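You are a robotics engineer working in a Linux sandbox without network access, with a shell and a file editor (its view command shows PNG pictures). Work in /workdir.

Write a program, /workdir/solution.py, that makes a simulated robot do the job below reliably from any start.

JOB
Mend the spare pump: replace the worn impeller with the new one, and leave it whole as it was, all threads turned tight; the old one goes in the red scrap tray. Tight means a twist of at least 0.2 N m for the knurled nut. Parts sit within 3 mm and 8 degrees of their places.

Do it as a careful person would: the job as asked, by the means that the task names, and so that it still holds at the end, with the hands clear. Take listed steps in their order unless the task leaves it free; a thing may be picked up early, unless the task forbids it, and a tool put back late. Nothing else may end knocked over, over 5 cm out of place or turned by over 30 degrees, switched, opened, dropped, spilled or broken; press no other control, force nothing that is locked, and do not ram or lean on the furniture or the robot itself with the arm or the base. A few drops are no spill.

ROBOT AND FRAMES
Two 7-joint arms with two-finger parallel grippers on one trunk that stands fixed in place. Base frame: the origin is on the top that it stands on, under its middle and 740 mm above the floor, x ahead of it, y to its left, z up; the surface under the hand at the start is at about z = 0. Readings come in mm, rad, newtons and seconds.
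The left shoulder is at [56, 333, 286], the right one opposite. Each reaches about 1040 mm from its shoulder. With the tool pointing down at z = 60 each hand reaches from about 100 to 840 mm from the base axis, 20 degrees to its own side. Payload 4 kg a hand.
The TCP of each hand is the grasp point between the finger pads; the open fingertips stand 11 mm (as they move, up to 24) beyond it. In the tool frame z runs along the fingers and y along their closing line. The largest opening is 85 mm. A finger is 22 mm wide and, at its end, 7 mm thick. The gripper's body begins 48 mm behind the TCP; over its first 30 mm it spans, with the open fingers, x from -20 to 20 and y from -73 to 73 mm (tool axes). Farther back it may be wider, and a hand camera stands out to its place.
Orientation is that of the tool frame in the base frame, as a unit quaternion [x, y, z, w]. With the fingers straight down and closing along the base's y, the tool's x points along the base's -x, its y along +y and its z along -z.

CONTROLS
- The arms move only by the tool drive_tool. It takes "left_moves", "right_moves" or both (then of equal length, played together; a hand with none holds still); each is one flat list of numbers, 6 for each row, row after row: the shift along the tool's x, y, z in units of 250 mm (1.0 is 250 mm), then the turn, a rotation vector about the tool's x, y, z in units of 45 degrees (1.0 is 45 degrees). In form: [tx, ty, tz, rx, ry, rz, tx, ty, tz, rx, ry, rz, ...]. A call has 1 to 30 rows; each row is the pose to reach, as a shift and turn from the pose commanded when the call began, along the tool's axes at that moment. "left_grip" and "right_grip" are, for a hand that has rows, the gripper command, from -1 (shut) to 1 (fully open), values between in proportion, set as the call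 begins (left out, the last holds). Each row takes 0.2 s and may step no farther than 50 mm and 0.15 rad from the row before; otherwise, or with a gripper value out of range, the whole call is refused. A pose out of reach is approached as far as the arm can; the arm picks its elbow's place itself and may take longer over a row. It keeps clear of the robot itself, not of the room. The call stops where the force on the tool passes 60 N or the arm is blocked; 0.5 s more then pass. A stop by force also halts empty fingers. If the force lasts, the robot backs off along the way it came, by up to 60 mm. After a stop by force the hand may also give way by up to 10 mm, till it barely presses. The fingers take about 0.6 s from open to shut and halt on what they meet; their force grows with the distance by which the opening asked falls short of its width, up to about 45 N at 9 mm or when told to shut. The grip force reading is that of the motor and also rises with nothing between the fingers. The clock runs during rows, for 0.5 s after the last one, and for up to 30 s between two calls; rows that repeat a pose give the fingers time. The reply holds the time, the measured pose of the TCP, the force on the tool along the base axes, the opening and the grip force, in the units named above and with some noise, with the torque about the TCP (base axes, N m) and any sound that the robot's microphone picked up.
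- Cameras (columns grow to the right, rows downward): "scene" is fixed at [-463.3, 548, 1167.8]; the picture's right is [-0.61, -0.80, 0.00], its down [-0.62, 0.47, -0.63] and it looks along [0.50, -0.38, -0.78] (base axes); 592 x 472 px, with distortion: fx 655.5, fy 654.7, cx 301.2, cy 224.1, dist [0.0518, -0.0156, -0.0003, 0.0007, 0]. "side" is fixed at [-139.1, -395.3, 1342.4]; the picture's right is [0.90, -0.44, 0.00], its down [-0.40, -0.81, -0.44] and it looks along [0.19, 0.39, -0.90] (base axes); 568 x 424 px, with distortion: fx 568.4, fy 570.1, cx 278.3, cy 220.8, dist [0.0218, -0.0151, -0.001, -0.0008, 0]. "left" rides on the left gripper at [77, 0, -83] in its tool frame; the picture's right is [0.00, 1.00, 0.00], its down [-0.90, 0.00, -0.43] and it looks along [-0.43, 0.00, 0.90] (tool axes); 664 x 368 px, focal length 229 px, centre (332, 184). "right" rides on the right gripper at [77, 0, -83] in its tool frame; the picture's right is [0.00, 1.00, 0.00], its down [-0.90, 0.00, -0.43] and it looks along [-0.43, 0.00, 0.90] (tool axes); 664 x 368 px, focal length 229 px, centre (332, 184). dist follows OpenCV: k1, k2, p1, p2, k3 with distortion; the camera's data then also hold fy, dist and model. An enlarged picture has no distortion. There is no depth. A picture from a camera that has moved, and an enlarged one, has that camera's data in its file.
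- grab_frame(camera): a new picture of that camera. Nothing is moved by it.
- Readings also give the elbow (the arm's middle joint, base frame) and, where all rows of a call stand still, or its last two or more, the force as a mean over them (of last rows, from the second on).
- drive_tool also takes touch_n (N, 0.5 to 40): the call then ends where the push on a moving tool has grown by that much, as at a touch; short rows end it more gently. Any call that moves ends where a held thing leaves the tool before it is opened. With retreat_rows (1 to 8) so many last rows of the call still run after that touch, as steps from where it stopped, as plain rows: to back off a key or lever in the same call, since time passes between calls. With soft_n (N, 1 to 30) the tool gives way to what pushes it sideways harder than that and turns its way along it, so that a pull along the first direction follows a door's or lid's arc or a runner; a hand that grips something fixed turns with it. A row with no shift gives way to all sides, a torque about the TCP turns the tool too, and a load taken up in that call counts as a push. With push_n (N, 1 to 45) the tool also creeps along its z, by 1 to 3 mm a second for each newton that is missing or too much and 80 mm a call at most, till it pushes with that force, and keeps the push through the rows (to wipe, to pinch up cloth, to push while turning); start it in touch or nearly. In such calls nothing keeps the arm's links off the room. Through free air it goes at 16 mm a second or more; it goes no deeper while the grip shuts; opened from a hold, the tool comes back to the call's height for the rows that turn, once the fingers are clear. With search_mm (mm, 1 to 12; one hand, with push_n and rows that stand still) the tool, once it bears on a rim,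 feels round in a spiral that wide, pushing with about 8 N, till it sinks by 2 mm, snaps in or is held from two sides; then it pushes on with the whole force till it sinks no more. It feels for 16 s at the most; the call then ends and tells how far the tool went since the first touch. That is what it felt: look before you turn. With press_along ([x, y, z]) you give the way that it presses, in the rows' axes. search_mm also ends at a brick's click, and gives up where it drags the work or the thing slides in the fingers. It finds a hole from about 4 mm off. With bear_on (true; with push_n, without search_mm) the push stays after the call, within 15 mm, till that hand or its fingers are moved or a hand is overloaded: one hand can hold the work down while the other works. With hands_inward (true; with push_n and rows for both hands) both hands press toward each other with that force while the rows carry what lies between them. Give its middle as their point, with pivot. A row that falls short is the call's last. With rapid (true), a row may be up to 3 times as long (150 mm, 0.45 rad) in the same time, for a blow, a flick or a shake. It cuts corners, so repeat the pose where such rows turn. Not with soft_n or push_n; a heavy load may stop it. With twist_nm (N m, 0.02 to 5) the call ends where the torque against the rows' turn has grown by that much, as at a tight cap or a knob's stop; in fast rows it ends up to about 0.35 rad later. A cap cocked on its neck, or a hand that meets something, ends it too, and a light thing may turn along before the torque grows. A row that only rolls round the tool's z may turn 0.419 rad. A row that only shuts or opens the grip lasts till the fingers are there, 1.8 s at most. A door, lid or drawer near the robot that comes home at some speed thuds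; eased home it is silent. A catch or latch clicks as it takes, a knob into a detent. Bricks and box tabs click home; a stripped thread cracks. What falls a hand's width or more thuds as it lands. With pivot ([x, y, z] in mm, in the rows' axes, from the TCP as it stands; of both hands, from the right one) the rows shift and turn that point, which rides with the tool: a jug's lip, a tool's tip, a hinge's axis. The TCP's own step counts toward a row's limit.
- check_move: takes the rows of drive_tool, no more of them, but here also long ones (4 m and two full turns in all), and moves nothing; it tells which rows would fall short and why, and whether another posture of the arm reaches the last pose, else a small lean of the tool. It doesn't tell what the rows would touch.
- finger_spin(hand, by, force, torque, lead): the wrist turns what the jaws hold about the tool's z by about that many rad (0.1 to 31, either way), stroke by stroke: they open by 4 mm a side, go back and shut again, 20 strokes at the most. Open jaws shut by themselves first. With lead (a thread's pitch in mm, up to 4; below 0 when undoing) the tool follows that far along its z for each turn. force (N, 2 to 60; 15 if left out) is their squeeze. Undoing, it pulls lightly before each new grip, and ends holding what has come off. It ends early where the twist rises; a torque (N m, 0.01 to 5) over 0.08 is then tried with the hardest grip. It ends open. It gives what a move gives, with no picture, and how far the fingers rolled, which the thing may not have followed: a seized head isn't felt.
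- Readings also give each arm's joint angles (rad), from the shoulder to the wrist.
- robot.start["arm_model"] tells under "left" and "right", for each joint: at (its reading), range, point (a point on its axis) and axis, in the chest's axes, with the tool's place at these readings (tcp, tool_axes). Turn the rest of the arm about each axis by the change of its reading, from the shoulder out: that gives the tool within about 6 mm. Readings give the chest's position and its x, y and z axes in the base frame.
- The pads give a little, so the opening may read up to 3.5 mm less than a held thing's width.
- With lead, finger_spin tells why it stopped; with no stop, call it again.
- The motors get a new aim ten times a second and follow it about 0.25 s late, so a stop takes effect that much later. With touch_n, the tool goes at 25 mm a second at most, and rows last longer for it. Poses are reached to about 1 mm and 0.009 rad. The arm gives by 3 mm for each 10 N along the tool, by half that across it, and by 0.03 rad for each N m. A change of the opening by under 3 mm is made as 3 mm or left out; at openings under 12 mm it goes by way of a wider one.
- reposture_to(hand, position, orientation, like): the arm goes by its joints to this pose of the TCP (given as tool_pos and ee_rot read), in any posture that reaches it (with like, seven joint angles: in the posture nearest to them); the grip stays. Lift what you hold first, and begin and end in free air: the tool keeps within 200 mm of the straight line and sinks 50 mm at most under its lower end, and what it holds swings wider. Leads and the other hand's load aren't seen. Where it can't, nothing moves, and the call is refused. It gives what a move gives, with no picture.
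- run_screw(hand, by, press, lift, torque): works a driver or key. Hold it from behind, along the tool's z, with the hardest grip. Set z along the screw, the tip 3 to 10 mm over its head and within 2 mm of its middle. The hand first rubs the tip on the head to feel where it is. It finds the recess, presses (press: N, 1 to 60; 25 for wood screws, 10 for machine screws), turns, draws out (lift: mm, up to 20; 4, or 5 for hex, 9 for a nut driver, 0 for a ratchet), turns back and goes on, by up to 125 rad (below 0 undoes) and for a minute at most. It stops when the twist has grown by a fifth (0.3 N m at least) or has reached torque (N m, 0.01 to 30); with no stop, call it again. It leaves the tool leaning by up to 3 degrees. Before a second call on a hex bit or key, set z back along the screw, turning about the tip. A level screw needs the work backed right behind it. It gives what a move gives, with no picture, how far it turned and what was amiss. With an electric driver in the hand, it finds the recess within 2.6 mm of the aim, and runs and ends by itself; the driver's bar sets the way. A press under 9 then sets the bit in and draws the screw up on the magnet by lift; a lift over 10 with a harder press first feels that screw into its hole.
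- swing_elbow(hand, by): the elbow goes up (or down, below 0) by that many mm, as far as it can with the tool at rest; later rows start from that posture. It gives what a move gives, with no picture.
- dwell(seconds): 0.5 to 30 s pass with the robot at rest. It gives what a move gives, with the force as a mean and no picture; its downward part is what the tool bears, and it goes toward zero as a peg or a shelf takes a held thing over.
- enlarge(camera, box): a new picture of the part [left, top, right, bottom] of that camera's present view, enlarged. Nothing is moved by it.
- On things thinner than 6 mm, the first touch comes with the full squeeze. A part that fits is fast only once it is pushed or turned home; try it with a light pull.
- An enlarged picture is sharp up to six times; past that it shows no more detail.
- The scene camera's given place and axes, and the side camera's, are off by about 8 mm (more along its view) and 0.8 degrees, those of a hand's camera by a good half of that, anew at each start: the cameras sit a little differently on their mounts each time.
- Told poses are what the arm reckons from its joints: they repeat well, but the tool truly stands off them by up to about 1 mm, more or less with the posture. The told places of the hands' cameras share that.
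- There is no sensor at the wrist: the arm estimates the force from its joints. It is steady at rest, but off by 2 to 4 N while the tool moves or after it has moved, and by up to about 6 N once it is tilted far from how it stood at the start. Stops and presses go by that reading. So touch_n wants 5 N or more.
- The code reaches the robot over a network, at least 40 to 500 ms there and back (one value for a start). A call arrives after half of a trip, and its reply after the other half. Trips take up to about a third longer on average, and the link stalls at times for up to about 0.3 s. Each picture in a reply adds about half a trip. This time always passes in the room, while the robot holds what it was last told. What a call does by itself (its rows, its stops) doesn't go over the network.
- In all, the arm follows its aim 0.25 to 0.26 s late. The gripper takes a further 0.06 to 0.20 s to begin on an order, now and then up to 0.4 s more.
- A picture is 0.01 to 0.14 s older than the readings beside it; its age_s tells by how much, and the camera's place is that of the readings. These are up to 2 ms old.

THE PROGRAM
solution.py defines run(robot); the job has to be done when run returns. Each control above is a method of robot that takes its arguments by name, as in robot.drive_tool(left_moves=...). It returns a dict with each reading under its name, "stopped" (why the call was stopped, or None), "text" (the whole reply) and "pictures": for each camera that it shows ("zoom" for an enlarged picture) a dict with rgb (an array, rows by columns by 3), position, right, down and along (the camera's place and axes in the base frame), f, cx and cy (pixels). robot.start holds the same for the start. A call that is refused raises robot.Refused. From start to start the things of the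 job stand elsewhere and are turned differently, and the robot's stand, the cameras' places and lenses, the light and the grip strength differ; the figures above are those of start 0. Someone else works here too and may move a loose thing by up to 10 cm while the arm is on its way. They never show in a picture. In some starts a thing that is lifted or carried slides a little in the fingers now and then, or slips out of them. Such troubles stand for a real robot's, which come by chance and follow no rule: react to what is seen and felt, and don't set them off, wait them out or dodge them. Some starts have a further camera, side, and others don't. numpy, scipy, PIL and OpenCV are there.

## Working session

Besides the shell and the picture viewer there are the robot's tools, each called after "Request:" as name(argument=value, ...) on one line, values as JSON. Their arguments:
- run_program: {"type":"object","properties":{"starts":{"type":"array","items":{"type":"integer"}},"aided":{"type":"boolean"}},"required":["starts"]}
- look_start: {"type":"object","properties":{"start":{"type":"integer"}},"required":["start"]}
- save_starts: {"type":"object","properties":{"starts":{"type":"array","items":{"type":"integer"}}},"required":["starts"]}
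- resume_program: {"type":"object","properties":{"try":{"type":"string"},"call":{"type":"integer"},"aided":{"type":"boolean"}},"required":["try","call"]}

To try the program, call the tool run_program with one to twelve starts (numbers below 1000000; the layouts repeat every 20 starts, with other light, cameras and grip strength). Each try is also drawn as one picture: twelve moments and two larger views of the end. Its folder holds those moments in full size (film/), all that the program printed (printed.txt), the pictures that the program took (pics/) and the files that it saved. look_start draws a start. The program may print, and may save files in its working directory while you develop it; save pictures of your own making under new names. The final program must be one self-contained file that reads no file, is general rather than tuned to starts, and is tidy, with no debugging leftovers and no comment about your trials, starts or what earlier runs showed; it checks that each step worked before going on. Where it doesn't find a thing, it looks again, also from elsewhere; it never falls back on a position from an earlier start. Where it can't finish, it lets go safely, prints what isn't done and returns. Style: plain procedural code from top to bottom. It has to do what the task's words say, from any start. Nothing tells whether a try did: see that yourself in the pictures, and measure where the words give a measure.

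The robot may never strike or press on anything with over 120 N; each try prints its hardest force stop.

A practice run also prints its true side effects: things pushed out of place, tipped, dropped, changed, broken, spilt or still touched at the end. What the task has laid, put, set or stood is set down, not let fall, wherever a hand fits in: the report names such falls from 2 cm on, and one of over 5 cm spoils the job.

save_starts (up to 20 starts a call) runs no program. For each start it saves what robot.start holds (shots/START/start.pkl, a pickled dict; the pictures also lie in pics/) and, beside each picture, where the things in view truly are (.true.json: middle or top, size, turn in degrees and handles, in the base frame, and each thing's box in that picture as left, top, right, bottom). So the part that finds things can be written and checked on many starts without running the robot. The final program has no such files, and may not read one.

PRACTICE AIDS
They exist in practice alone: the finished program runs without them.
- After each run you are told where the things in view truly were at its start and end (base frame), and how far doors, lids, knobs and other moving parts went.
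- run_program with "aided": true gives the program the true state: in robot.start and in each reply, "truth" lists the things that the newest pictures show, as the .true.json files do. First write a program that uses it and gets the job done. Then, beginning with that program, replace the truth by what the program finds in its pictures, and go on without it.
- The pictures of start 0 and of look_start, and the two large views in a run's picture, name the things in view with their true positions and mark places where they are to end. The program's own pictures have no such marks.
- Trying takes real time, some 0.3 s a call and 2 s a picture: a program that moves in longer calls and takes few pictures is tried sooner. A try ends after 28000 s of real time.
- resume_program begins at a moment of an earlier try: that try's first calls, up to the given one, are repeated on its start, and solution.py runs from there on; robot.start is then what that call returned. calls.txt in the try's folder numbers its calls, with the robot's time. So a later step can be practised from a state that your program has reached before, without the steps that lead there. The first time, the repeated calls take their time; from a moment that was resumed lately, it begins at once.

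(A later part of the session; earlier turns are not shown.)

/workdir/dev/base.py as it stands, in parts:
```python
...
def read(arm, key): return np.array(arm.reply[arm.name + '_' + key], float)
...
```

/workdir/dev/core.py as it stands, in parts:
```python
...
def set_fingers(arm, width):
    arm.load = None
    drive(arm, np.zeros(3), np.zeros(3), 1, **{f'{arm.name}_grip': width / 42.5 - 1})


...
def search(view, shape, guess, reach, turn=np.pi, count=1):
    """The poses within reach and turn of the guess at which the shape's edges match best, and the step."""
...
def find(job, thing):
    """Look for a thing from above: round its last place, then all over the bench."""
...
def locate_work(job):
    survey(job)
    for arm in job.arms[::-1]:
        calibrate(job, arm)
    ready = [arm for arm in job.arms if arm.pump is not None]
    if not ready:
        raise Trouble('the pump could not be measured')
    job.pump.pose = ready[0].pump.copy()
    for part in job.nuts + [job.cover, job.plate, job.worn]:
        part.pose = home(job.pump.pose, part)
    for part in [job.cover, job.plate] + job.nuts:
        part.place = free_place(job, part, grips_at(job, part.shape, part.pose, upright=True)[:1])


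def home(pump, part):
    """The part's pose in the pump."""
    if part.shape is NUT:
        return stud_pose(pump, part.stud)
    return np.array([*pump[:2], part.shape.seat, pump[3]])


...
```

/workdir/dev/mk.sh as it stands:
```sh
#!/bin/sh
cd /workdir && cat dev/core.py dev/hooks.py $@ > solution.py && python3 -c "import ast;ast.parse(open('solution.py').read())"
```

Request:
run_program(starts=[20,21,22,25,27,28,29,33,38], aided=true)

```text
start 20: the program ran to its end; ended at 187 s after 70 calls; force stops 0; side effects: none; picture: runs/017_start20/film.png
truly, at the start (base frame, mm): new impeller middle [48.0, 183.0, 13.0], turned 33.0 degrees; wear plate middle [210.0, 50.0, 53.0], turned -90.0 degrees; pump cover middle [200.0, 50.0, 66.0], turned -90.0 degrees; knurled nut middle [237.0, 3.0, 63.0], turned -90.0 degrees; knurled nut middle [237.0, 97.0, 63.0], turned -90.0 degrees; knurled nut middle [156.0, 50.0, 63.0], turned -90.0 degrees; worn impeller middle [210.0, 50.0, 45.0], turned -90.0 degrees; red scrap tray top [190.0, -220.0, 4.0], turned -90.0 degrees; leaflet middle [499.0, 138.0, 133.0], turned -86.0 degrees; scrap tray middle [190.0, -220.0, 15.0], turned -90.0 degrees; parts box middle [560.0, 490.0, 58.0], turned -85.0 degrees; thread tape middle [570.0, -430.0, 8.0], turned -90.0 degrees
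truly, at the end (base frame, mm): new impeller middle [48.0, 183.0, 13.0], turned 33.0 degrees; wear plate middle [210.0, 50.0, 53.0], turned -90.0 degrees; pump cover middle [200.0, 50.0, 66.0], turned -90.0 degrees; knurled nut middle [237.0, 3.0, 63.0], turned -90.0 degrees; knurled nut middle [237.0, 97.0, 63.0], turned -90.0 degrees; knurled nut middle [156.0, 50.0, 63.0], turned -90.0 degrees; worn impeller middle [210.0, 50.0, 45.0], turned -90.0 degrees; red scrap tray top [190.0, -220.0, 4.0], turned -90.0 degrees; scrap tray middle [190.0, -220.0, 15.0], turned -90.0 degrees; leaflet middle [499.0, 138.0, 133.0], turned -86.0 degrees
pump ['[210.4 50.1 0.0 0.1]', '[209.9 49.9 -0.0 0.2]'] tray [190.0 -212.0 0.0 0.0] new [52.8 185.7 0.0 34.1]
[[284, 224], [212, -84], [312, -100], [336, -188], [328, -260]]
The left hand could not be cleared: 1.0070588235294116 is not a number from -1 to 1
The pump is mended.
calls 69 clock 186.3

start 21: the program ran to its end; ended at 163 s after 68 calls; force stops 0; side effects: none; picture: runs/017_start21/film.png
truly, at the start (base frame, mm): new impeller middle [51.0, 122.0, 13.0], turned -166.0 degrees; wear plate middle [160.0, 200.0, 53.0], turned -90.0 degrees; pump cover middle [150.0, 200.0, 66.0], turned -90.0 degrees; knurled nut middle [187.0, 153.0, 63.0], turned -90.0 degrees; knurled nut middle [187.0, 247.0, 63.0], turned -90.0 degrees; knurled nut middle [106.0, 200.0, 63.0], turned -90.0 degrees; worn impeller middle [160.0, 200.0, 45.0], turned -90.0 degrees; red scrap tray top [140.0, -70.0, 4.0], turned -90.0 degrees; leaflet middle [462.0, 185.0, 133.0], turned -81.0 degrees; scrap tray middle [140.0, -70.0, 15.0], turned -90.0 degrees; parts box middle [510.0, 640.0, 58.0], turned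 -85.0 degrees
truly, at the end (base frame, mm): new impeller middle [51.0, 122.0, 13.0], turned -166.0 degrees; wear plate middle [160.0, 200.0, 53.0], turned -90.0 degrees; pump cover middle [150.0, 200.0, 66.0], turned -90.0 degrees; knurled nut middle [187.0, 153.0, 63.0], turned -90.0 degrees; knurled nut middle [187.0, 247.0, 63.0], turned -90.0 degrees; knurled nut middle [106.0, 200.0, 63.0], turned -90.0 degrees; worn impeller middle [160.0, 200.0, 45.0], turned -90.0 degrees; red scrap tray top [140.0, -70.0, 4.0], turned -90.0 degrees; scrap tray middle [140.0, -70.0, 15.0], turned -90.0 degrees; leaflet middle [462.0, 185.0, 133.0], turned -81.0 degrees
pump ['[159.4 201.2 0.0 -0.0]', '[160.2 199.6 0.0 0.2]'] tray [158.0 -72.0 0.0 85.9] new [49.1 126.0 0.0 13.8]
[[320, -148], [168, 68], [268, 52], [284, -24], [356, -280]]
The right hand could not be cleared: 1.0023529411764707 is not a number from -1 to 1
The pump is mended.
calls 65 clock 162.5

start 22: the program ran to its end; ended at 181 s after 74 calls; force stops 0; side effects: none; picture: runs/017_start22/film.png
truly, at the start (base frame, mm): new impeller middle [205.0, 98.0, 13.0], turned -63.0 degrees; wear plate middle [260.0, -200.0, 53.0], turned -90.0 degrees; pump cover middle [250.0, -200.0, 66.0], turned -90.0 degrees; knurled nut middle [287.0, -247.0, 63.0], turned -90.0 degrees; knurled nut middle [287.0, -153.0, 63.0], turned -90.0 degrees; knurled nut middle [206.0, -200.0, 63.0], turned -90.0 degrees; worn impeller middle [260.0, -200.0, 45.0], turned -90.0 degrees; red scrap tray top [240.0, -470.0, 4.0], turned -90.0 degrees; leaflet middle [568.0, -264.0, 133.0], turned -100.0 degrees; scrap tray middle [240.0, -470.0, 15.0], turned -90.0 degrees; thread tape middle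 [620.0, -680.0, 8.0], turned -90.0 degrees; parts box middle [610.0, 240.0, 58.0], turned -85.0 degrees
truly, at the end (base frame, mm): new impeller middle [205.0, 98.0, 13.0], turned -63.0 degrees; wear plate middle [260.0, -200.0, 53.0], turned -90.0 degrees; pump cover middle [250.0, -200.0, 66.0], turned -90.0 degrees; knurled nut middle [287.0, -247.0, 63.0], turned -90.0 degrees; knurled nut middle [287.0, -153.0, 63.0], turned -90.0 degrees; knurled nut middle [206.0, -200.0, 63.0], turned -90.0 degrees; worn impeller middle [260.0, -200.0, 45.0], turned -90.0 degrees; red scrap tray top [240.0, -470.0, 4.0], turned -90.0 degrees; scrap tray middle [240.0, -470.0, 15.0], turned -90.0 degrees
pump ['[260.5 -198.4 0.0 -0.1]', '[259.6 -200.3 0.0 0.1]'] tray [242.0 -476.0 0.0 177.6] new [208.2 97.0 0.0 27.5]
[[264, -24], [144, -80], [396, 20], [144, -196], [384, -68]]
The left hand could not be cleared: 1.0023529411764707 is not a number from -1 to 1
The pump is mended.
calls 73 clock 180.7

start 25: the program ran to its end; ended at 185 s after 71 calls; force stops 0; side effects: none; picture: runs/017_start25/film.png
truly, at the start (base frame, mm): new impeller middle [329.0, 434.0, 13.0], turned -163.0 degrees; wear plate middle [210.0, 200.0, 53.0], turned -90.0 degrees; pump cover middle [200.0, 200.0, 66.0], turned -90.0 degrees; knurled nut middle [237.0, 153.0, 63.0], turned -90.0 degrees; knurled nut middle [237.0, 247.0, 63.0], turned -90.0 degrees; knurled nut middle [156.0, 200.0, 63.0], turned -90.0 degrees; worn impeller middle [210.0, 200.0, 45.0], turned -90.0 degrees; red scrap tray top [190.0, -70.0, 4.0], turned -90.0 degrees; leaflet middle [499.0, 197.0, 133.0], turned -93.0 degrees; parts box middle [560.0, 640.0, 58.0], turned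 -85.0 degrees; scrap tray middle [190.0, -70.0, 15.0], turned -90.0 degrees
truly, at the end (base frame, mm): new impeller middle [329.0, 434.0, 13.0], turned -163.0 degrees; wear plate middle [210.0, 200.0, 53.0], turned -90.0 degrees; pump cover middle [200.0, 200.0, 66.0], turned -90.0 degrees; knurled nut middle [237.0, 153.0, 63.0], turned -90.0 degrees; knurled nut middle [237.0, 247.0, 63.0], turned -90.0 degrees; knurled nut middle [156.0, 200.0, 63.0], turned -90.0 degrees; worn impeller middle [210.0, 200.0, 45.0], turned -90.0 degrees; red scrap tray top [190.0, -70.0, 4.0], turned -90.0 degrees
pump ['[210.1 199.3 0.0 0.1]', '[210.1 199.8 -0.0 -0.0]'] tray [206.0 -72.0 0.0 91.7] new [329.3 438.5 0.0 16.9]
[[356, -204], [212, 68], [288, 88], [296, 32], [312, -100]]
The pump is mended.
calls 71 clock 184.5

start 27: the program ran to its end; ended at 206 s after 89 calls; force stops 0; side effects: none; picture: runs/017_start27/film.png
truly, at the start (base frame, mm): new impeller middle [567.0, 372.0, 13.0], turned -170.0 degrees; wear plate middle [290.0, 134.0, 53.0], turned -135.0 degrees; pump cover middle [283.0, 141.0, 66.0], turned -135.0 degrees; knurled nut middle [276.0, 82.0, 63.0], turned -135.0 degrees; knurled nut middle [342.0, 148.0, 63.0], turned -135.0 degrees; knurled nut middle [252.0, 173.0, 63.0], turned -135.0 degrees; worn impeller middle [290.0, 134.0, 45.0], turned -135.0 degrees; red scrap tray top [209.0, 260.0, 4.0], turned 135.0 degrees; leaflet middle [512.0, -48.0, 133.0], turned -128.0 degrees
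truly, at the end (base frame, mm): new impeller middle [567.0, 372.0, 13.0], turned -170.0 degrees; wear plate middle [290.0, 134.0, 53.0], turned -135.0 degrees; pump cover middle [283.0, 141.0, 66.0], turned -135.0 degrees; knurled nut middle [276.0, 82.0, 63.0], turned -135.0 degrees; knurled nut middle [342.0, 148.0, 63.0], turned -135.0 degrees; knurled nut middle [252.0, 173.0, 63.0], turned -135.0 degrees; worn impeller middle [290.0, 134.0, 45.0], turned -135.0 degrees; red scrap tray top [209.0, 260.0, 4.0], turned 135.0 degrees; scrap tray middle [209.0, 260.0, 15.0], turned 135.0 degrees
pump ['[289.9 132.7 0.0 -45.2]', '[289.3 134.0 0.0 -44.9]'] tray [198.0 260.0 0.0 40.1] new [564.1 372.2 0.0 9.6]
[[168, 8], [392, 232], [360, 332], [488, 276], [444, 348]]
The left hand could not be cleared: 1.0023529411764707 is not a number from -1 to 1
The pump is mended.
calls 88 clock 205.6

start 28: the program ran to its end; ended at 205 s after 88 calls; force stops 0; side effects: none; picture: runs/017_start28/film.png
truly, at the start (base frame, mm): new impeller middle [120.0, 1.0, 13.0], turned -98.0 degrees; wear plate middle [260.0, -200.0, 53.0], turned -90.0 degrees; pump cover middle [250.0, -200.0, 66.0], turned -90.0 degrees; knurled nut middle [287.0, -247.0, 63.0], turned -90.0 degrees; knurled nut middle [287.0, -153.0, 63.0], turned -90.0 degrees; knurled nut middle [206.0, -200.0, 63.0], turned -90.0 degrees; worn impeller middle [260.0, -200.0, 45.0], turned -90.0 degrees; red scrap tray top [240.0, -470.0, 4.0], turned -90.0 degrees; leaflet middle [562.0, -157.0, 133.0], turned -91.0 degrees; scrap tray middle [240.0, -470.0, 15.0], turned -90.0 degrees; thread tape middle [620.0, -680.0, 8.0], turned -90.0 degrees; parts box middle [610.0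, 240.0, 58.0], turned -85.0 degrees
truly, at the end (base frame, mm): new impeller middle [120.0, 1.0, 13.0], turned -98.0 degrees; wear plate middle [260.0, -200.0, 53.0], turned -90.0 degrees; pump cover middle [250.0, -200.0, 66.0], turned -90.0 degrees; knurled nut middle [287.0, -247.0, 63.0], turned -90.0 degrees; knurled nut middle [287.0, -153.0, 63.0], turned -90.0 degrees; knurled nut middle [206.0, -200.0, 63.0], turned -90.0 degrees; worn impeller middle [260.0, -200.0, 45.0], turned -90.0 degrees; red scrap tray top [240.0, -470.0, 4.0], turned -90.0 degrees
pump ['[260.0 -201.9 0.0 -0.1]', '[259.6 -199.9 0.0 0.4]'] tray [254.0 -480.0 0.0 91.7] new [116.7 -1.9 0.0 -8.2]
[[260, -28], [144, -88], [144, -196], [340, 84], [260, 108]]
The pump is mended.
calls 88 clock 204.7

start 29: the program ran to its end; ended at 206 s after 80 calls; force stops 0; side effects: none; picture: runs/017_start29/film.png
truly, at the start (base frame, mm): new impeller middle [296.0, 102.0, 13.0], turned 48.0 degrees; wear plate middle [325.0, -170.0, 53.0], turned -45.0 degrees; pump cover middle [318.0, -177.0, 66.0], turned -45.0 degrees; knurled nut middle [377.0, -184.0, 63.0], turned -45.0 degrees; knurled nut middle [311.0, -117.0, 63.0], turned -45.0 degrees; knurled nut middle [287.0, -208.0, 63.0], turned -45.0 degrees; worn impeller middle [325.0, -170.0, 45.0], turned -45.0 degrees; red scrap tray top [502.0, -375.0, 4.0], turned -45.0 degrees; leaflet middle [573.0, -28.0, 133.0], turned -55.0 degrees; scrap tray middle [502.0, -375.0, 15.0], turned -45.0 degrees
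truly, at the end (base frame, mm): new impeller middle [296.0, 102.0, 13.0], turned 48.0 degrees; wear plate middle [325.0, -170.0, 53.0], turned -45.0 degrees; pump cover middle [318.0, -177.0, 66.0], turned -45.0 degrees; knurled nut middle [377.0, -184.0, 63.0], turned -45.0 degrees; knurled nut middle [311.0, -117.0, 63.0], turned -45.0 degrees; knurled nut middle [287.0, -208.0, 63.0], turned -45.0 degrees; worn impeller middle [325.0, -170.0, 45.0], turned -45.0 degrees; red scrap tray top [502.0, -375.0, 4.0], turned -45.0 degrees; parts box middle [262.0, 389.0, 58.0], turned -40.0 degrees
pump ['[326.2 -169.0 0.0 45.0]', '[325.8 -169.4 0.0 45.0]'] tray [494.0 -376.0 0.0 45.8] new [293.7 100.1 0.0 -42.9]
[[204, -44], [224, -272], [160, -184], [196, 92], [312, -24]]
The pump is mended.
calls 80 clock 205.4

start 33: the program ran to its end; ended at 181 s after 74 calls; force stops 0; side effects: none; picture: runs/017_start33/film.png
truly, at the start (base frame, mm): new impeller middle [357.0, 330.0, 13.0], turned 176.0 degrees; wear plate middle [210.0, 50.0, 53.0], turned -90.0 degrees; pump cover middle [200.0, 50.0, 66.0], turned -90.0 degrees; knurled nut middle [237.0, 3.0, 63.0], turned -90.0 degrees; knurled nut middle [237.0, 97.0, 63.0], turned -90.0 degrees; knurled nut middle [156.0, 50.0, 63.0], turned -90.0 degrees; worn impeller middle [210.0, 50.0, 45.0], turned -90.0 degrees; red scrap tray top [190.0, -220.0, 4.0], turned -90.0 degrees; leaflet middle [502.0, 42.0, 133.0], turned -98.0 degrees; parts box middle [560.0, 490.0, 58.0], turned -85.0 degrees; scrap tray middle [190.0, -220.0, 15.0], turned -90.0 degrees; thread tape middle [570.0, -430.0, 8.0], turned -90.0 degrees
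truly, at the end (base frame, mm): new impeller middle [357.0, 330.0, 13.0], turned 176.0 degrees; wear plate middle [210.0, 50.0, 53.0], turned -90.0 degrees; pump cover middle [200.0, 50.0, 66.0], turned -90.0 degrees; knurled nut middle [237.0, 3.0, 63.0], turned -90.0 degrees; knurled nut middle [237.0, 97.0, 63.0], turned -90.0 degrees; knurled nut middle [156.0, 50.0, 63.0], turned -90.0 degrees; worn impeller middle [210.0, 50.0, 45.0], turned -90.0 degrees; red scrap tray top [190.0, -220.0, 4.0], turned -90.0 degrees; parts box middle [560.0, 490.0, 58.0], turned -85.0 degrees
pump ['[210.9 50.1 0.0 0.2]', '[209.5 49.9 0.0 0.1]'] tray [190.0 -200.0 0.0 0.0] new [354.2 330.5 0.0 -4.4]
[[288, 220], [212, -80], [288, -60], [344, 428], [304, 504]]
The left hand could not be cleared: 1.0047058823529413 is not a number from -1 to 1
The pump is mended.
calls 73 clock 181.1

start 38: the program ran to its end; ended at 183 s after 70 calls; force stops 0; side effects: none; picture: runs/017_start38/film.png
truly, at the start (base frame, mm): new impeller middle [75.0, 158.0, 13.0], turned -65.0 degrees; wear plate middle [210.0, 50.0, 53.0], turned -90.0 degrees; pump cover middle [200.0, 50.0, 66.0], turned -90.0 degrees; knurled nut middle [237.0, 3.0, 63.0], turned -90.0 degrees; knurled nut middle [237.0, 97.0, 63.0], turned -90.0 degrees; knurled nut middle [156.0, 50.0, 63.0], turned -90.0 degrees; red scrap tray top [190.0, -220.0, 4.0], turned -90.0 degrees; leaflet middle [537.0, 182.0, 133.0], turned -89.0 degrees; parts box middle [560.0, 490.0, 58.0], turned -85.0 degrees; scrap tray middle [190.0, -220.0, 15.0], turned -90.0 degrees
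truly, at the end (base frame, mm): new impeller middle [75.0, 158.0, 13.0], turned -65.0 degrees; wear plate middle [210.0, 50.0, 53.0], turned -90.0 degrees; pump cover middle [200.0, 50.0, 66.0], turned -90.0 degrees; knurled nut middle [237.0, 3.0, 63.0], turned -90.0 degrees; knurled nut middle [237.0, 97.0, 63.0], turned -90.0 degrees; knurled nut middle [156.0, 50.0, 63.0], turned -90.0 degrees; red scrap tray top [190.0, -220.0, 4.0], turned -90.0 degrees; scrap tray middle [190.0, -220.0, 15.0], turned -90.0 degrees
pump ['[209.3 49.4 0.0 -0.0]', '[210.0 50.4 0.0 0.0]'] tray [190.0 -208.0 0.0 0.0] new [69.8 149.7 0.0 24.9]
[[300, 224], [312, -92], [208, -84], [144, -72], [340, -192]]
The left hand could not be cleared: 1.0070588235294116 is not a number from -1 to 1
The pump is mended.
calls 69 clock 181.8
```

```bash
cd /workdir && python3 - <<'EOF'
s=open('dev/core.py').read()
def rep(a,b,n=1):
    global s
    assert s.count(a)==n,(s.count(a),a)
    s=s.replace(a,b)
rep("width / 42.5 - 1})","min(width / 42.5 - 1, 1.0)})")
rep('''        part.pose = home(job.pump.pose, part)
    for part in [job.cover''','''        part.pose = home(job.pump.pose, part)
    find(job, job.tray)
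    for part in [job.cover''')
open('dev/core.py','w').write(s)
EOF
dev/mk.sh
```

```text
(no output)
```

Request:
run_program(starts=[40,41,42,45,47,48,49,52,53,58], aided=true)

```text
start 40: the program ran to its end; ended at 1714 s after 893 calls; force stops 0; side effects: none; picture: runs/018_start40/film.png
truly, at the start (base frame, mm): new impeller middle [48.0, 183.0, 13.0], turned 33.0 degrees; wear plate middle [210.0, 50.0, 53.0], turned -90.0 degrees; pump cover middle [200.0, 50.0, 66.0], turned -90.0 degrees; knurled nut middle [237.0, 3.0, 63.0], turned -90.0 degrees; knurled nut middle [237.0, 97.0, 63.0], turned -90.0 degrees; knurled nut middle [156.0, 50.0, 63.0], turned -90.0 degrees; worn impeller middle [210.0, 50.0, 45.0], turned -90.0 degrees; red scrap tray top [190.0, -220.0, 4.0], turned -90.0 degrees; leaflet middle [499.0, 138.0, 133.0], turned -86.0 degrees; parts box middle [560.0, 490.0, 58.0], turned -85.0 degrees; scrap tray middle [190.0, -220.0, 15.0], turned -90.0 degrees
truly, at the end (base frame, mm): new impeller middle [210.0, 50.0, 45.0], turned 90.0 degrees; wear plate middle [210.0, 51.0, 53.0], turned -90.0 degrees; pump cover middle [215.0, 42.0, 66.0], turned 30.0 degrees; knurled nut middle [237.0, 3.0, 63.0], turned -2.0 degrees; knurled nut middle [237.0, 97.0, 63.0], turned -111.0 degrees; knurled nut middle [156.0, 50.0, 63.0], turned 17.0 degrees; worn impeller middle [190.0, -226.0, 17.0], turned -105.0 degrees; red scrap tray top [190.0, -220.0, 4.0], turned -90.0 degrees
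The pump is mended.
calls 893 clock 1714.1

start 41: the program ran to its end; ended at 1372 s after 818 calls; force stops 0; side effects: none; picture: runs/018_start41/film.png
truly, at the start (base frame, mm): new impeller middle [51.0, 122.0, 13.0], turned -166.0 degrees; wear plate middle [160.0, 200.0, 53.0], turned -90.0 degrees; pump cover middle [150.0, 200.0, 66.0], turned -90.0 degrees; knurled nut middle [187.0, 153.0, 63.0], turned -90.0 degrees; knurled nut middle [187.0, 247.0, 63.0], turned -90.0 degrees; knurled nut middle [106.0, 200.0, 63.0], turned -90.0 degrees; worn impeller middle [160.0, 200.0, 45.0], turned -90.0 degrees; red scrap tray top [140.0, -70.0, 4.0], turned -90.0 degrees; leaflet middle [462.0, 185.0, 133.0], turned -81.0 degrees; parts box middle [510.0, 640.0, 58.0], turned -85.0 degrees; scrap tray middle [140.0, -70.0, 15.0], turned -90.0 degrees
truly, at the end (base frame, mm): new impeller middle [161.0, 200.0, 45.0], turned 180.0 degrees; wear plate middle [160.0, 201.0, 53.0], turned -90.0 degrees; pump cover middle [151.0, 201.0, 66.0], turned -90.0 degrees; knurled nut middle [187.0, 153.0, 63.0], turned -8.0 degrees; knurled nut middle [187.0, 247.0, 63.0], turned -45.0 degrees; knurled nut middle [106.0, 200.0, 63.0], turned -92.0 degrees; worn impeller middle [142.0, -68.0, 17.0], turned -97.0 degrees; red scrap tray top [140.0, -70.0, 4.0], turned -90.0 degrees
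The pump is mended.
calls 817 clock 1371.8

start 42: the program ran to its end; ended at 1445 s after 778 calls; force stops 0; side effects: none; picture: runs/018_start42/film.png
truly, at the start (base frame, mm): new impeller middle [205.0, 98.0, 13.0], turned -63.0 degrees; wear plate middle [260.0, -200.0, 53.0], turned -90.0 degrees; pump cover middle [250.0, -200.0, 66.0], turned -90.0 degrees; knurled nut middle [287.0, -247.0, 63.0], turned -90.0 degrees; knurled nut middle [287.0, -153.0, 63.0], turned -90.0 degrees; knurled nut middle [206.0, -200.0, 63.0], turned -90.0 degrees; red scrap tray top [240.0, -470.0, 4.0], turned -90.0 degrees; leaflet middle [568.0, -264.0, 133.0], turned -100.0 degrees; thread tape middle [620.0, -680.0, 8.0], turned -90.0 degrees; scrap tray middle [240.0, -470.0, 15.0], turned -90.0 degrees
truly, at the end (base frame, mm): new impeller middle [260.0, -200.0, 45.0], turned -90.0 degrees; wear plate middle [261.0, -200.0, 53.0], turned -90.0 degrees; pump cover middle [251.0, -200.0, 66.0], turned -90.0 degrees; knurled nut middle [287.0, -247.0, 63.0], turned 0.0 degrees; knurled nut middle [287.0, -153.0, 63.0], turned -44.0 degrees; knurled nut middle [206.0, -200.0, 63.0], turned -3.0 degrees; worn impeller middle [257.0, -471.0, 17.0], turned 155.0 degrees; red scrap tray top [240.0, -470.0, 4.0], turned -90.0 degrees
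The pump is mended.
calls 778 clock 1445.2

start 45: the program ran to its end; ended at 2137 s after 1063 calls; force stops 0; side effects: none; picture: runs/018_start45/film.png
truly, at the start (base frame, mm): new impeller middle [329.0, 434.0, 13.0], turned -163.0 degrees; wear plate middle [210.0, 200.0, 53.0], turned -90.0 degrees; pump cover middle [200.0, 200.0, 66.0], turned -90.0 degrees; knurled nut middle [237.0, 153.0, 63.0], turned -90.0 degrees; knurled nut middle [237.0, 247.0, 63.0], turned -90.0 degrees; knurled nut middle [156.0, 200.0, 63.0], turned -90.0 degrees; worn impeller middle [210.0, 200.0, 45.0], turned -90.0 degrees; red scrap tray top [190.0, -70.0, 4.0], turned -90.0 degrees; leaflet middle [499.0, 197.0, 133.0], turned -93.0 degrees; parts box middle [560.0, 640.0, 58.0], turned -85.0 degrees; scrap tray middle [190.0, -70.0, 15.0], turned -90.0 degrees
truly, at the end (base frame, mm): new impeller middle [210.0, 200.0, 45.0], turned 180.0 degrees; wear plate middle [210.0, 201.0, 53.0], turned -90.0 degrees; pump cover middle [200.0, 201.0, 66.0], turned -90.0 degrees; knurled nut middle [237.0, 153.0, 63.0], turned 6.0 degrees; knurled nut middle [237.0, 247.0, 63.0], turned 28.0 degrees; knurled nut middle [156.0, 200.0, 63.0], turned -26.0 degrees; worn impeller middle [194.0, -68.0, 17.0], turned -101.0 degrees; red scrap tray top [190.0, -70.0, 4.0], turned -90.0 degrees
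The pump is mended.
calls 1063 clock 2137.2

start 47: the program ran to its end; ended at 723 s after 422 calls; force stops 0; side effects: none; picture: runs/018_start47/film.png
truly, at the start (base frame, mm): new impeller middle [567.0, 372.0, 13.0], turned -170.0 degrees; wear plate middle [290.0, 134.0, 53.0], turned -135.0 degrees; pump cover middle [283.0, 141.0, 66.0], turned -135.0 degrees; knurled nut middle [276.0, 82.0, 63.0], turned -135.0 degrees; knurled nut middle [342.0, 148.0, 63.0], turned -135.0 degrees; knurled nut middle [252.0, 173.0, 63.0], turned -135.0 degrees; worn impeller middle [290.0, 134.0, 45.0], turned -135.0 degrees; red scrap tray top [209.0, 260.0, 4.0], turned 135.0 degrees; leaflet middle [512.0, -48.0, 133.0], turned -128.0 degrees; scrap tray middle [209.0, 260.0, 15.0], turned 135.0 degrees
truly, at the end (base frame, mm): new impeller middle [567.0, 372.0, 13.0], turned -170.0 degrees; wear plate middle [290.0, 134.0, 53.0], turned -135.0 degrees; pump cover middle [283.0, 141.0, 66.0], turned -135.0 degrees; knurled nut middle [440.0, 355.0, 8.0], turned 38.0 degrees; knurled nut middle [360.0, 335.0, 8.0], turned 19.0 degrees; knurled nut middle [485.0, 282.0, 8.0], turned 28.0 degrees; worn impeller middle [290.0, 134.0, 45.0], turned -135.0 degrees; red scrap tray top [209.0, 260.0, 4.0], turned 135.0 degrees
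Stopped: the pump cover is nowhere to be seen
Not done: open the pump; scrap the worn impeller; put in the new impeller; put back the wear plate and the cover; tighten the nuts
calls 420 clock 722.6

start 48: the program ran to its end; ended at 1703 s after 905 calls; force stops 0; side effects: none; picture: runs/018_start48/film.png
truly, at the start (base frame, mm): new impeller middle [120.0, 1.0, 13.0], turned -98.0 degrees; wear plate middle [260.0, -200.0, 53.0], turned -90.0 degrees; pump cover middle [250.0, -200.0, 66.0], turned -90.0 degrees; knurled nut middle [287.0, -247.0, 63.0], turned -90.0 degrees; knurled nut middle [287.0, -153.0, 63.0], turned -90.0 degrees; knurled nut middle [206.0, -200.0, 63.0], turned -90.0 degrees; worn impeller middle [260.0, -200.0, 45.0], turned -90.0 degrees; red scrap tray top [240.0, -470.0, 4.0], turned -90.0 degrees; leaflet middle [562.0, -157.0, 133.0], turned -91.0 degrees; scrap tray middle [240.0, -470.0, 15.0], turned -90.0 degrees; thread tape middle [620.0, -680.0, 8.0], turned -90.0 degrees
truly, at the end (base frame, mm): new impeller middle [260.0, -200.0, 45.0], turned -90.0 degrees; wear plate middle [261.0, -200.0, 53.0], turned -89.0 degrees; pump cover middle [251.0, -200.0, 66.0], turned -90.0 degrees; knurled nut middle [145.0, -136.0, 8.0], turned -17.0 degrees; knurled nut middle [287.0, -153.0, 63.0], turned -41.0 degrees; knurled nut middle [206.0, -200.0, 69.0], turned 101.0 degrees; worn impeller middle [257.0, -472.0, 17.0], turned 167.0 degrees; red scrap tray top [240.0, -470.0, 4.0], turned -90.0 degrees
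Stopped: the knurled nut could not be picked up
Not done: tighten the nuts
calls 897 clock 1703.0

start 49: the program ran to its end; ended at 2637 s after 1288 calls; force stops 0; side effects: none; picture: runs/018_start49/film.png
truly, at the start (base frame, mm): new impeller middle [296.0, 102.0, 13.0], turned 48.0 degrees; wear plate middle [325.0, -170.0, 53.0], turned -45.0 degrees; pump cover middle [318.0, -177.0, 66.0], turned -45.0 degrees; knurled nut middle [377.0, -184.0, 63.0], turned -45.0 degrees; knurled nut middle [311.0, -117.0, 63.0], turned -45.0 degrees; knurled nut middle [287.0, -208.0, 63.0], turned -45.0 degrees; worn impeller middle [325.0, -170.0, 45.0], turned -45.0 degrees; red scrap tray top [502.0, -375.0, 4.0], turned -45.0 degrees; leaflet middle [573.0, -28.0, 133.0], turned -55.0 degrees; scrap tray middle [502.0, -375.0, 15.0], turned -45.0 degrees
truly, at the end (base frame, mm): new impeller middle [325.0, -169.0, 45.0], turned 46.0 degrees; wear plate middle [326.0, -169.0, 53.0], turned -45.0 degrees; pump cover middle [318.0, -176.0, 66.0], turned -45.0 degrees; knurled nut middle [196.0, 88.0, 8.0], turned 153.0 degrees; knurled nut middle [311.0, -117.0, 63.0], turned 39.0 degrees; knurled nut middle [227.0, -72.0, 8.0], turned 169.0 degrees; worn impeller middle [506.0, -373.0, 17.0], turned -81.0 degrees; red scrap tray top [502.0, -375.0, 4.0], turned -45.0 degrees; parts box middle [262.0, 389.0, 58.0], turned -40.0 degrees
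Stopped: a nut could not be turned tight
Not done: tighten the nuts
calls 1288 clock 2637.1

start 52: the program ran to its end; ended at 1581 s after 877 calls; force stops 0; side effects: none; picture: runs/018_start52/film.png
truly, at the start (base frame, mm): new impeller middle [292.0, 443.0, 13.0], turned 56.0 degrees; wear plate middle [210.0, 250.0, 53.0], turned -90.0 degrees; pump cover middle [200.0, 250.0, 66.0], turned -90.0 degrees; knurled nut middle [237.0, 203.0, 63.0], turned -90.0 degrees; knurled nut middle [237.0, 297.0, 63.0], turned -90.0 degrees; knurled nut middle [156.0, 250.0, 63.0], turned -90.0 degrees; worn impeller middle [210.0, 250.0, 45.0], turned -90.0 degrees; red scrap tray top [190.0, -20.0, 4.0], turned -90.0 degrees; parts box middle [560.0, 690.0, 58.0], turned -85.0 degrees; leaflet middle [521.0, 168.0, 133.0], turned -93.0 degrees; scrap tray middle [190.0, -20.0, 15.0], turned -90.0 degrees
truly, at the end (base frame, mm): new impeller middle [210.0, 250.0, 45.0], turned 90.0 degrees; wear plate middle [211.0, 250.0, 53.0], turned -89.0 degrees; pump cover middle [201.0, 250.0, 66.0], turned -90.0 degrees; knurled nut middle [237.0, 203.0, 63.0], turned -130.0 degrees; knurled nut middle [237.0, 297.0, 63.0], turned -8.0 degrees; knurled nut middle [156.0, 250.0, 63.0], turned -53.0 degrees; worn impeller middle [194.0, -20.0, 17.0], turned -98.0 degrees; red scrap tray top [190.0, -20.0, 4.0], turned -90.0 degrees
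The pump is mended.
calls 876 clock 1581.2

start 53: the program ran to its end; ended at 1780 s after 825 calls; force stops 0; side effects: none; picture: runs/018_start53/film.png
truly, at the start (base frame, mm): new impeller middle [357.0, 330.0, 13.0], turned 176.0 degrees; wear plate middle [210.0, 50.0, 53.0], turned -90.0 degrees; pump cover middle [200.0, 50.0, 66.0], turned -90.0 degrees; knurled nut middle [237.0, 3.0, 63.0], turned -90.0 degrees; knurled nut middle [237.0, 97.0, 63.0], turned -90.0 degrees; knurled nut middle [156.0, 50.0, 63.0], turned -90.0 degrees; worn impeller middle [210.0, 50.0, 45.0], turned -90.0 degrees; red scrap tray top [190.0, -220.0, 4.0], turned -90.0 degrees; leaflet middle [502.0, 42.0, 133.0], turned -98.0 degrees; scrap tray middle [190.0, -220.0, 15.0], turned -90.0 degrees; parts box middle [560.0, 490.0, 58.0], turned -85.0 degrees
truly, at the end (base frame, mm): new impeller middle [210.0, 50.0, 45.0], turned 90.0 degrees; wear plate middle [210.0, 50.0, 53.0], turned -90.0 degrees; pump cover middle [201.0, 50.0, 66.0], turned -90.0 degrees; knurled nut middle [238.0, 3.0, 63.0], turned -99.0 degrees; knurled nut middle [237.0, 97.0, 63.0], turned 104.0 degrees; knurled nut middle [156.0, 50.0, 63.0], turned -4.0 degrees; worn impeller middle [188.0, -224.0, 17.0], turned -105.0 degrees; red scrap tray top [190.0, -220.0, 4.0], turned -90.0 degrees
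Stopped: the knurled nut could not be picked up
Not done: tighten the nuts
calls 825 clock 1779.8

start 58: the program ran to its end; ended at 2046 s after 1020 calls; force stops 0; side effects: none; picture: runs/018_start58/film.png
truly, at the start (base frame, mm): new impeller middle [75.0, 158.0, 13.0], turned -65.0 degrees; wear plate middle [210.0, 50.0, 53.0], turned -90.0 degrees; pump cover middle [200.0, 50.0, 66.0], turned -90.0 degrees; knurled nut middle [237.0, 3.0, 63.0], turned -90.0 degrees; knurled nut middle [237.0, 97.0, 63.0], turned -90.0 degrees; knurled nut middle [156.0, 50.0, 63.0], turned -90.0 degrees; red scrap tray top [190.0, -220.0, 4.0], turned -90.0 degrees; parts box middle [560.0, 490.0, 58.0], turned -85.0 degrees; leaflet middle [537.0, 182.0, 133.0], turned -89.0 degrees; scrap tray middle [190.0, -220.0, 15.0], turned -90.0 degrees
truly, at the end (base frame, mm): new impeller middle [210.0, 50.0, 45.0], turned 0.0 degrees; wear plate middle [210.0, 50.0, 53.0], turned -90.0 degrees; pump cover middle [200.0, 51.0, 66.0], turned -90.0 degrees; knurled nut middle [237.0, 3.0, 63.0], turned 39.0 degrees; knurled nut middle [237.0, 97.0, 63.0], turned 91.0 degrees; knurled nut middle [156.0, 50.0, 63.0], turned -17.0 degrees; worn impeller middle [191.0, -224.0, 17.0], turned -105.0 degrees; red scrap tray top [190.0, -220.0, 4.0], turned -90.0 degrees
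The pump is mended.
calls 1020 clock 2045.5
```

```bash
cd /workdir; cat > dev/brief.py <<'EOF'
import sys,glob,re,collections
for r in sys.argv[1:]:
  for d in sorted(glob.glob('/workdir/runs/'+r)):
    ev=[]
    for l in open(d+'/log.txt'):
        t=l.split()
        if len(t)<4 or not t[0].isdigit(): continue
        b=' '.join(t[2:])
        if b.startswith('!') and 'Slipped' in b: ev.append(t[0]+':SLIP')
        elif b.startswith('< ') and b.endswith('False') and t[3]!='recognise': ev.append(t[0]+':'+t[3])
        elif b.startswith('> find') or b.startswith('> recover'): ev.append(t[0]+':'+t[3]+'-'+t[-1])
        elif b.startswith('REFUSED'): ev.append(t[0]+':ref')
        elif 'search_mm' in b: ev.append(t[0]+':search')
        elif re.search(r'sound|heard|crack|thud|left the',b): ev.append(t[0]+':SOUND')
        elif 'passed its limit' in b or 'blocked' in b: ev.append(t[0]+':STOP')
    print(d.split('/')[-1],' '.join(ev))
EOF
python3 dev/brief.py '018_*'
```

```text
018_start40 64:find-tray 561:screw_down
018_start41 35:ref 54:find-tray 664:search
018_start42 64:find-tray
018_start45 55:find-tray 433:search 654:screw_down
018_start47 24:find-impeller 78:find-tray 298:SOUND 298:SLIP 298:recover-cover 299:find-cover 391:ref 405:ref
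018_start48 27:find-impeller 75:find-tray 648:search 668:SLIP 668:recover-nut 669:find-nut 703:grip 711:grip 718:find-nut 746:grip 754:find-nut 784:grip 791:find-nut 797:grip 798:ref 798:ref 798:ref 798:ref 806:find-nut 806:ref 806:ref 806:ref 806:ref 849:grip 857:find-nut 885:grip 893:grip
018_start49 66:find-tray 666:screw_down 909:screw_down 1211:screw_down
018_start52 35:ref 53:find-tray 746:grip 752:grip
018_start53 64:find-tray 144:SOUND 144:SLIP 144:recover-nut 145:find-nut 285:SOUND 285:SLIP 285:SLIP 285:recover-nut 286:find-nut 714:grip 740:search 752:SLIP 752:recover-nut 753:find-nut 765:grip 770:find-nut 774:grip 782:grip 789:grip 797:grip 805:grip 813:grip 821:grip
018_start58 64:find-tray 664:screw_down 890:search
```

```bash
cd /workdir && L(){ awk -v a=$2 -v b=$3 '$1>=a && $1<=b' runs/018_start$1/log.txt | sed 's/the commanded pose.*measured one//; s/np.float64//g; s/  */ /g' | cut -c1-${4:-260}; }; echo == 47; L 47 286 304 330; echo == 53; L 53 138 150 330; L 53 281 292 330
```

```text
== 47
 286 574.4 . l drive [ 0.5 1.2 101.0 0.0] {'touch_n': 10} -> [439.9 355.3 36.5] y-176.0 F [-1.2 0.6 2.3] T-0.23 w25.9 j0.0/0.0 
 287 576.6 . l drive [ 0.0 0.0 15.0 0.0] {'touch_n': 6} -> [440.8 355.2 27.7] y-176.0 F [-1.2 -1.2 2.0] T-0.15 w25.9 j0.0/0.0 stopped in row 8 (left hand): the force on the tool changed by as much as was asked; the commanded pose now li 
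 287 576.6 < lower 0.7000114916165465
 288 577.8 . l drive [0.0 0.0 0.0 0.0] {'left_grip': -0.11} -> [440.8 355.2 27.7] y-176.0 F [-1.2 -1.2 1.5] T-0.16 w37.6 j0.0/0.0 
 289 579.0 . l drive [ -0.2 -0.2 -110.3 0.0] -> [440.1 354.9 138.2] y-176.0 F [-1.3 0.7 2.6] T-0.36 w37.6 j0.0/0.0 
 289 579.0 < set_down True
 289 579.0 > take_off pump cover
 289 579.0 > grip left pump cover 0.0
 290 580.6 . l repos -> [364.9 245.9 138.3] y162.3 F [ 1.9 -0.3 2.3] T-0.30 w37.6 j-0.0/0.0 
 291 582.4 . l repos -> [289.3 137.0 137.6] y135.1 F [-1.1 0.9 0.5] T-0.17 w37.6 j-0.0/0.1 
 293 583.6 . l drive [0.0 0.0 0.0 0.0] {'left_grip': 0.22} -> [289.6 136.5 137.8] y135.2 F [-0.5 1.7 0.2] T-0.11 w51.5 j-0.0/0.1 
 294 583.6 fit cover guess [289.8 136.5 48.0 -45.0] -> [289.5 136.4 48.0 -44.8] score 0.63 err [-0.6 2.5 -0.0 0.2] tilt 0
 295 586.5 . l drive [-0.2 0.3 52.0 0.0] {'touch_n': 10} -> [289.3 136.7 85.8] y135.1 F [-1.2 1.2 2.8] T-0.14 w51.5 j-0.0/0.1 
 296 586.5 fit cover guess [289.5 136.4 48.0 -44.8] -> [289.6 136.2 48.0 -44.9] score 0.57 err [-0.5 2.3 -0.0 0.1] tilt 0
 297 588.3 . l drive [0.0 0.0 0.0 0.0] {'left_grip': -1.0} -> [289.3 136.6 86.0] y135.1 F [-1.1 0.1 2.6] T-0.15 w34.7 j-0.0/0.1 
 297 588.3 < grip True
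 297 588.3 > set_down left [168.0 12.0 0.0 0.0]
 298 589.6 . l drive [ 0.0 0.0 -52.0 0.0] -> [289.6 136.2 137.8] y135.1 F [-1.5 0.1 0.7] T-0.23 w6.7 j-0.0/0.1 stopped in row 2 (left hand): the held thing left the tool; 
 298 589.6 ! set_down Slipped('the pump cover slipped out of the fingers')
 298 589.6 > recover pump cover
 299 590.9 . l drive [0.0 0.0 0.0 0.0] {'left_grip': 0.22} -> [289.4 136.4 137.9] y135.1 F [-1.3 0.2 0.6] T-0.22 w51.5 j-0.0/0.1 
 299 590.9 > find pump cover
 300 593.8 . l repos -> [289.5 136.9 345.2] y139.8 F [-1.0 2.4 -0.9] T-0.31 w51.5 j-0.0/0.0 
 302 593.8 > recognise left pump cover 150
 303 593.8 fit cover guess [193.0 224.7 0.0 -99.4] -> [194.4 224.8 -0.0 -99.2] score 0.12 err [-95.7 90.9 -48.0 -54.2] tilt 0
 304 593.8 fit cover guess [438.5 267.0 0.0 -35.3] -> [437.3 267.6 0.0 -36.9] score 0.18 err [147.2 133.6 -48.0 8.1] tilt 0
== 53
 138 369.1 . l drive [ 0.0 0.0 -0.8 -286.5] -> [238.3 94.8 89.8] y-88.9 F [-0.6 0.9 -0.4] T-0.10 w25.9 j1.1/-1.6 
 139 370.7 . l drive [ 0.0 0.0 -4.0 0.0] -> [238.6 95.6 92.7] y-89.2 F [-1.4 -0.1 -3.3] T-0.07 w25.9 j1.1/-1.6 
 140 371.8 . l drive [ 0.0 0.0 -44.2 -0.0] -> [239.0 96.5 138.0] y-89.2 F [ 0.6 1.3 -1.7] T-0.05 w25.9 j1.3/-1.8 
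 141 374.6 . l drive [ 0.0 0.0 -0.0 143.2] -> [239.2 96.4 138.2] y127.4 F [ 1.3 2.0 -1.2] T0.04 w25.9 j-0.6/-0.3 
 141 374.6 > set_down left [344.0 424.0 0.0 0.0]
 142 377.3 . l repos -> [273.8 205.2 138.4] y158.3 F [-0.3 0.7 -3.2] T0.11 w25.9 j-0.0/-0.2 
 143 379.6 . l repos -> [309.1 314.6 138.2] y-166.4 F [ 0.8 0.9 -1.7] T-0.04 w25.9 j0.0/-0.3 
 144 382.0 . l repos -> [343.6 422.8 138.2] y-136.2 F [ 1.7 0.8 -0.9] T0.08 w0.0 j0.0/-0.4 stopped (left hand): the held thing left the tool; '}
 144 382.0 ! set_down Slipped('the knurled nut slipped out of the fingers')
 144 382.0 > recover knurled nut
 145 383.5 . l drive [0.0 0.0 0.0 0.0] {'left_grip': -0.11} -> [343.6 422.7 138.3] y-136.2 F [ 1.6 0.7 -0.8] T0.08 w38.1 j0.0/-0.4 
 145 383.5 > find knurled nut
 146 386.8 . l repos -> [343.7 423.2 345.0] y-161.7 F [ 1.5 1.9 -1.2] T0.06 w38.1 j-0.0/0.0 
 148 386.8 > recognise left knurled nut 150
 149 386.8 fit nut guess [347.6 423.8 0.0 -0.0] -> [347.4 423.2 0.0 0.0] score 0.54 err [1.4 0.2 0.0 0.0] tilt 0
 150 386.8 fit nut guess [464.7 282.5 0.0 -0.0] -> [465.0 282.4 -0.0 0.0] score 0.34 err [119.0 -140.6 -0.0 0.0] tilt 0
 281 696.1 . l repos -> [284.3 334.9 137.4] y-178.7 F [0.9 0.5 0.0] T-0.03 w25.6 j0.1/0.0 
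 282 698.7 . l repos -> [307.6 500.5 137.8] y-145.6 F [ 1.0 1.7 -1.4] T-0.04 w25.6 j0.0/0.0 
 283 698.7 > look_at_load left
 284 698.7 fit nut guess [307.6 500.5 110.8 -47.3] -> [310.6 501.2 112.7 -47.3] score 0.66 z err [2.6 1.2 1.7 0.0] tilt 0
 284 698.7 fit nut guess [307.6 500.5 110.8 -47.3] -> [309.5 500.5 110.8 -47.3] score 0.60 err [1.5 0.5 -0.2 0.0] tilt 0
 284 698.7 offset [-1.6 1.1 -27.0 98.3]
 284 698.7 > lower left [308.0 500.0 0.0 0.0] 10.0
 285 702.6 . l drive [ -1.6 -1.1 101.0 0.0] {'touch_n': 10} -> [307.1 499.9 92.9] y-145.7 F [-0.1 0.4 1.2] T0.09 w0.0 j0.0/0.0 stopped in row 2 (left hand): the held thing left the tool; 
 285 702.6 ! lower Slipped('the knurled nut slipped out of the fingers')
 285 702.6 ! set_down Slipped('the knurled nut slipped out of the fingers')
 285 702.6 > recover knurled nut
 286 704.2 . l drive [0.0 0.0 0.0 0.0] {'left_grip': -0.11} -> [307.0 499.8 92.9] y-145.7 F [0.0 0.5 1.5] T0.09 w38.1 j0.0/0.0 
 286 704.2 > find knurled nut
 287 705.6 . l drive [ 0.1 0.0 -45.1 0.0] -> [307.0 499.8 138.1] y-145.7 F [-0.8 2.8 -1.0] T-0.05 w38.1 j0.0/0.0 
 288 708.8 . l repos -> [306.8 500.0 345.0] y-145.7 F [ 0.5 2.8 -1.1] T-0.06 w38.1 j0.0/0.0 
 290 708.8 > recognise left knurled nut 150
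 291 708.8 fit nut guess [275.8 508.0 0.0 0.0] -> [276.7 508.4 -0.0 0.0] score 0.49 err [2.7 1.4 -0.0 0.0] tilt 180
 292 708.8 fit nut guess [348.5 408.0 0.0 0.0] -> [347.5 423.4 0.0 -0.0] score 0.57 err [1.5 0.4 0.0 0.0] tilt 0
 292 708.8 < recognise True
 292 708.8 > take_off pump cover
 292 708.8 > grip left pump cover 0.0
```

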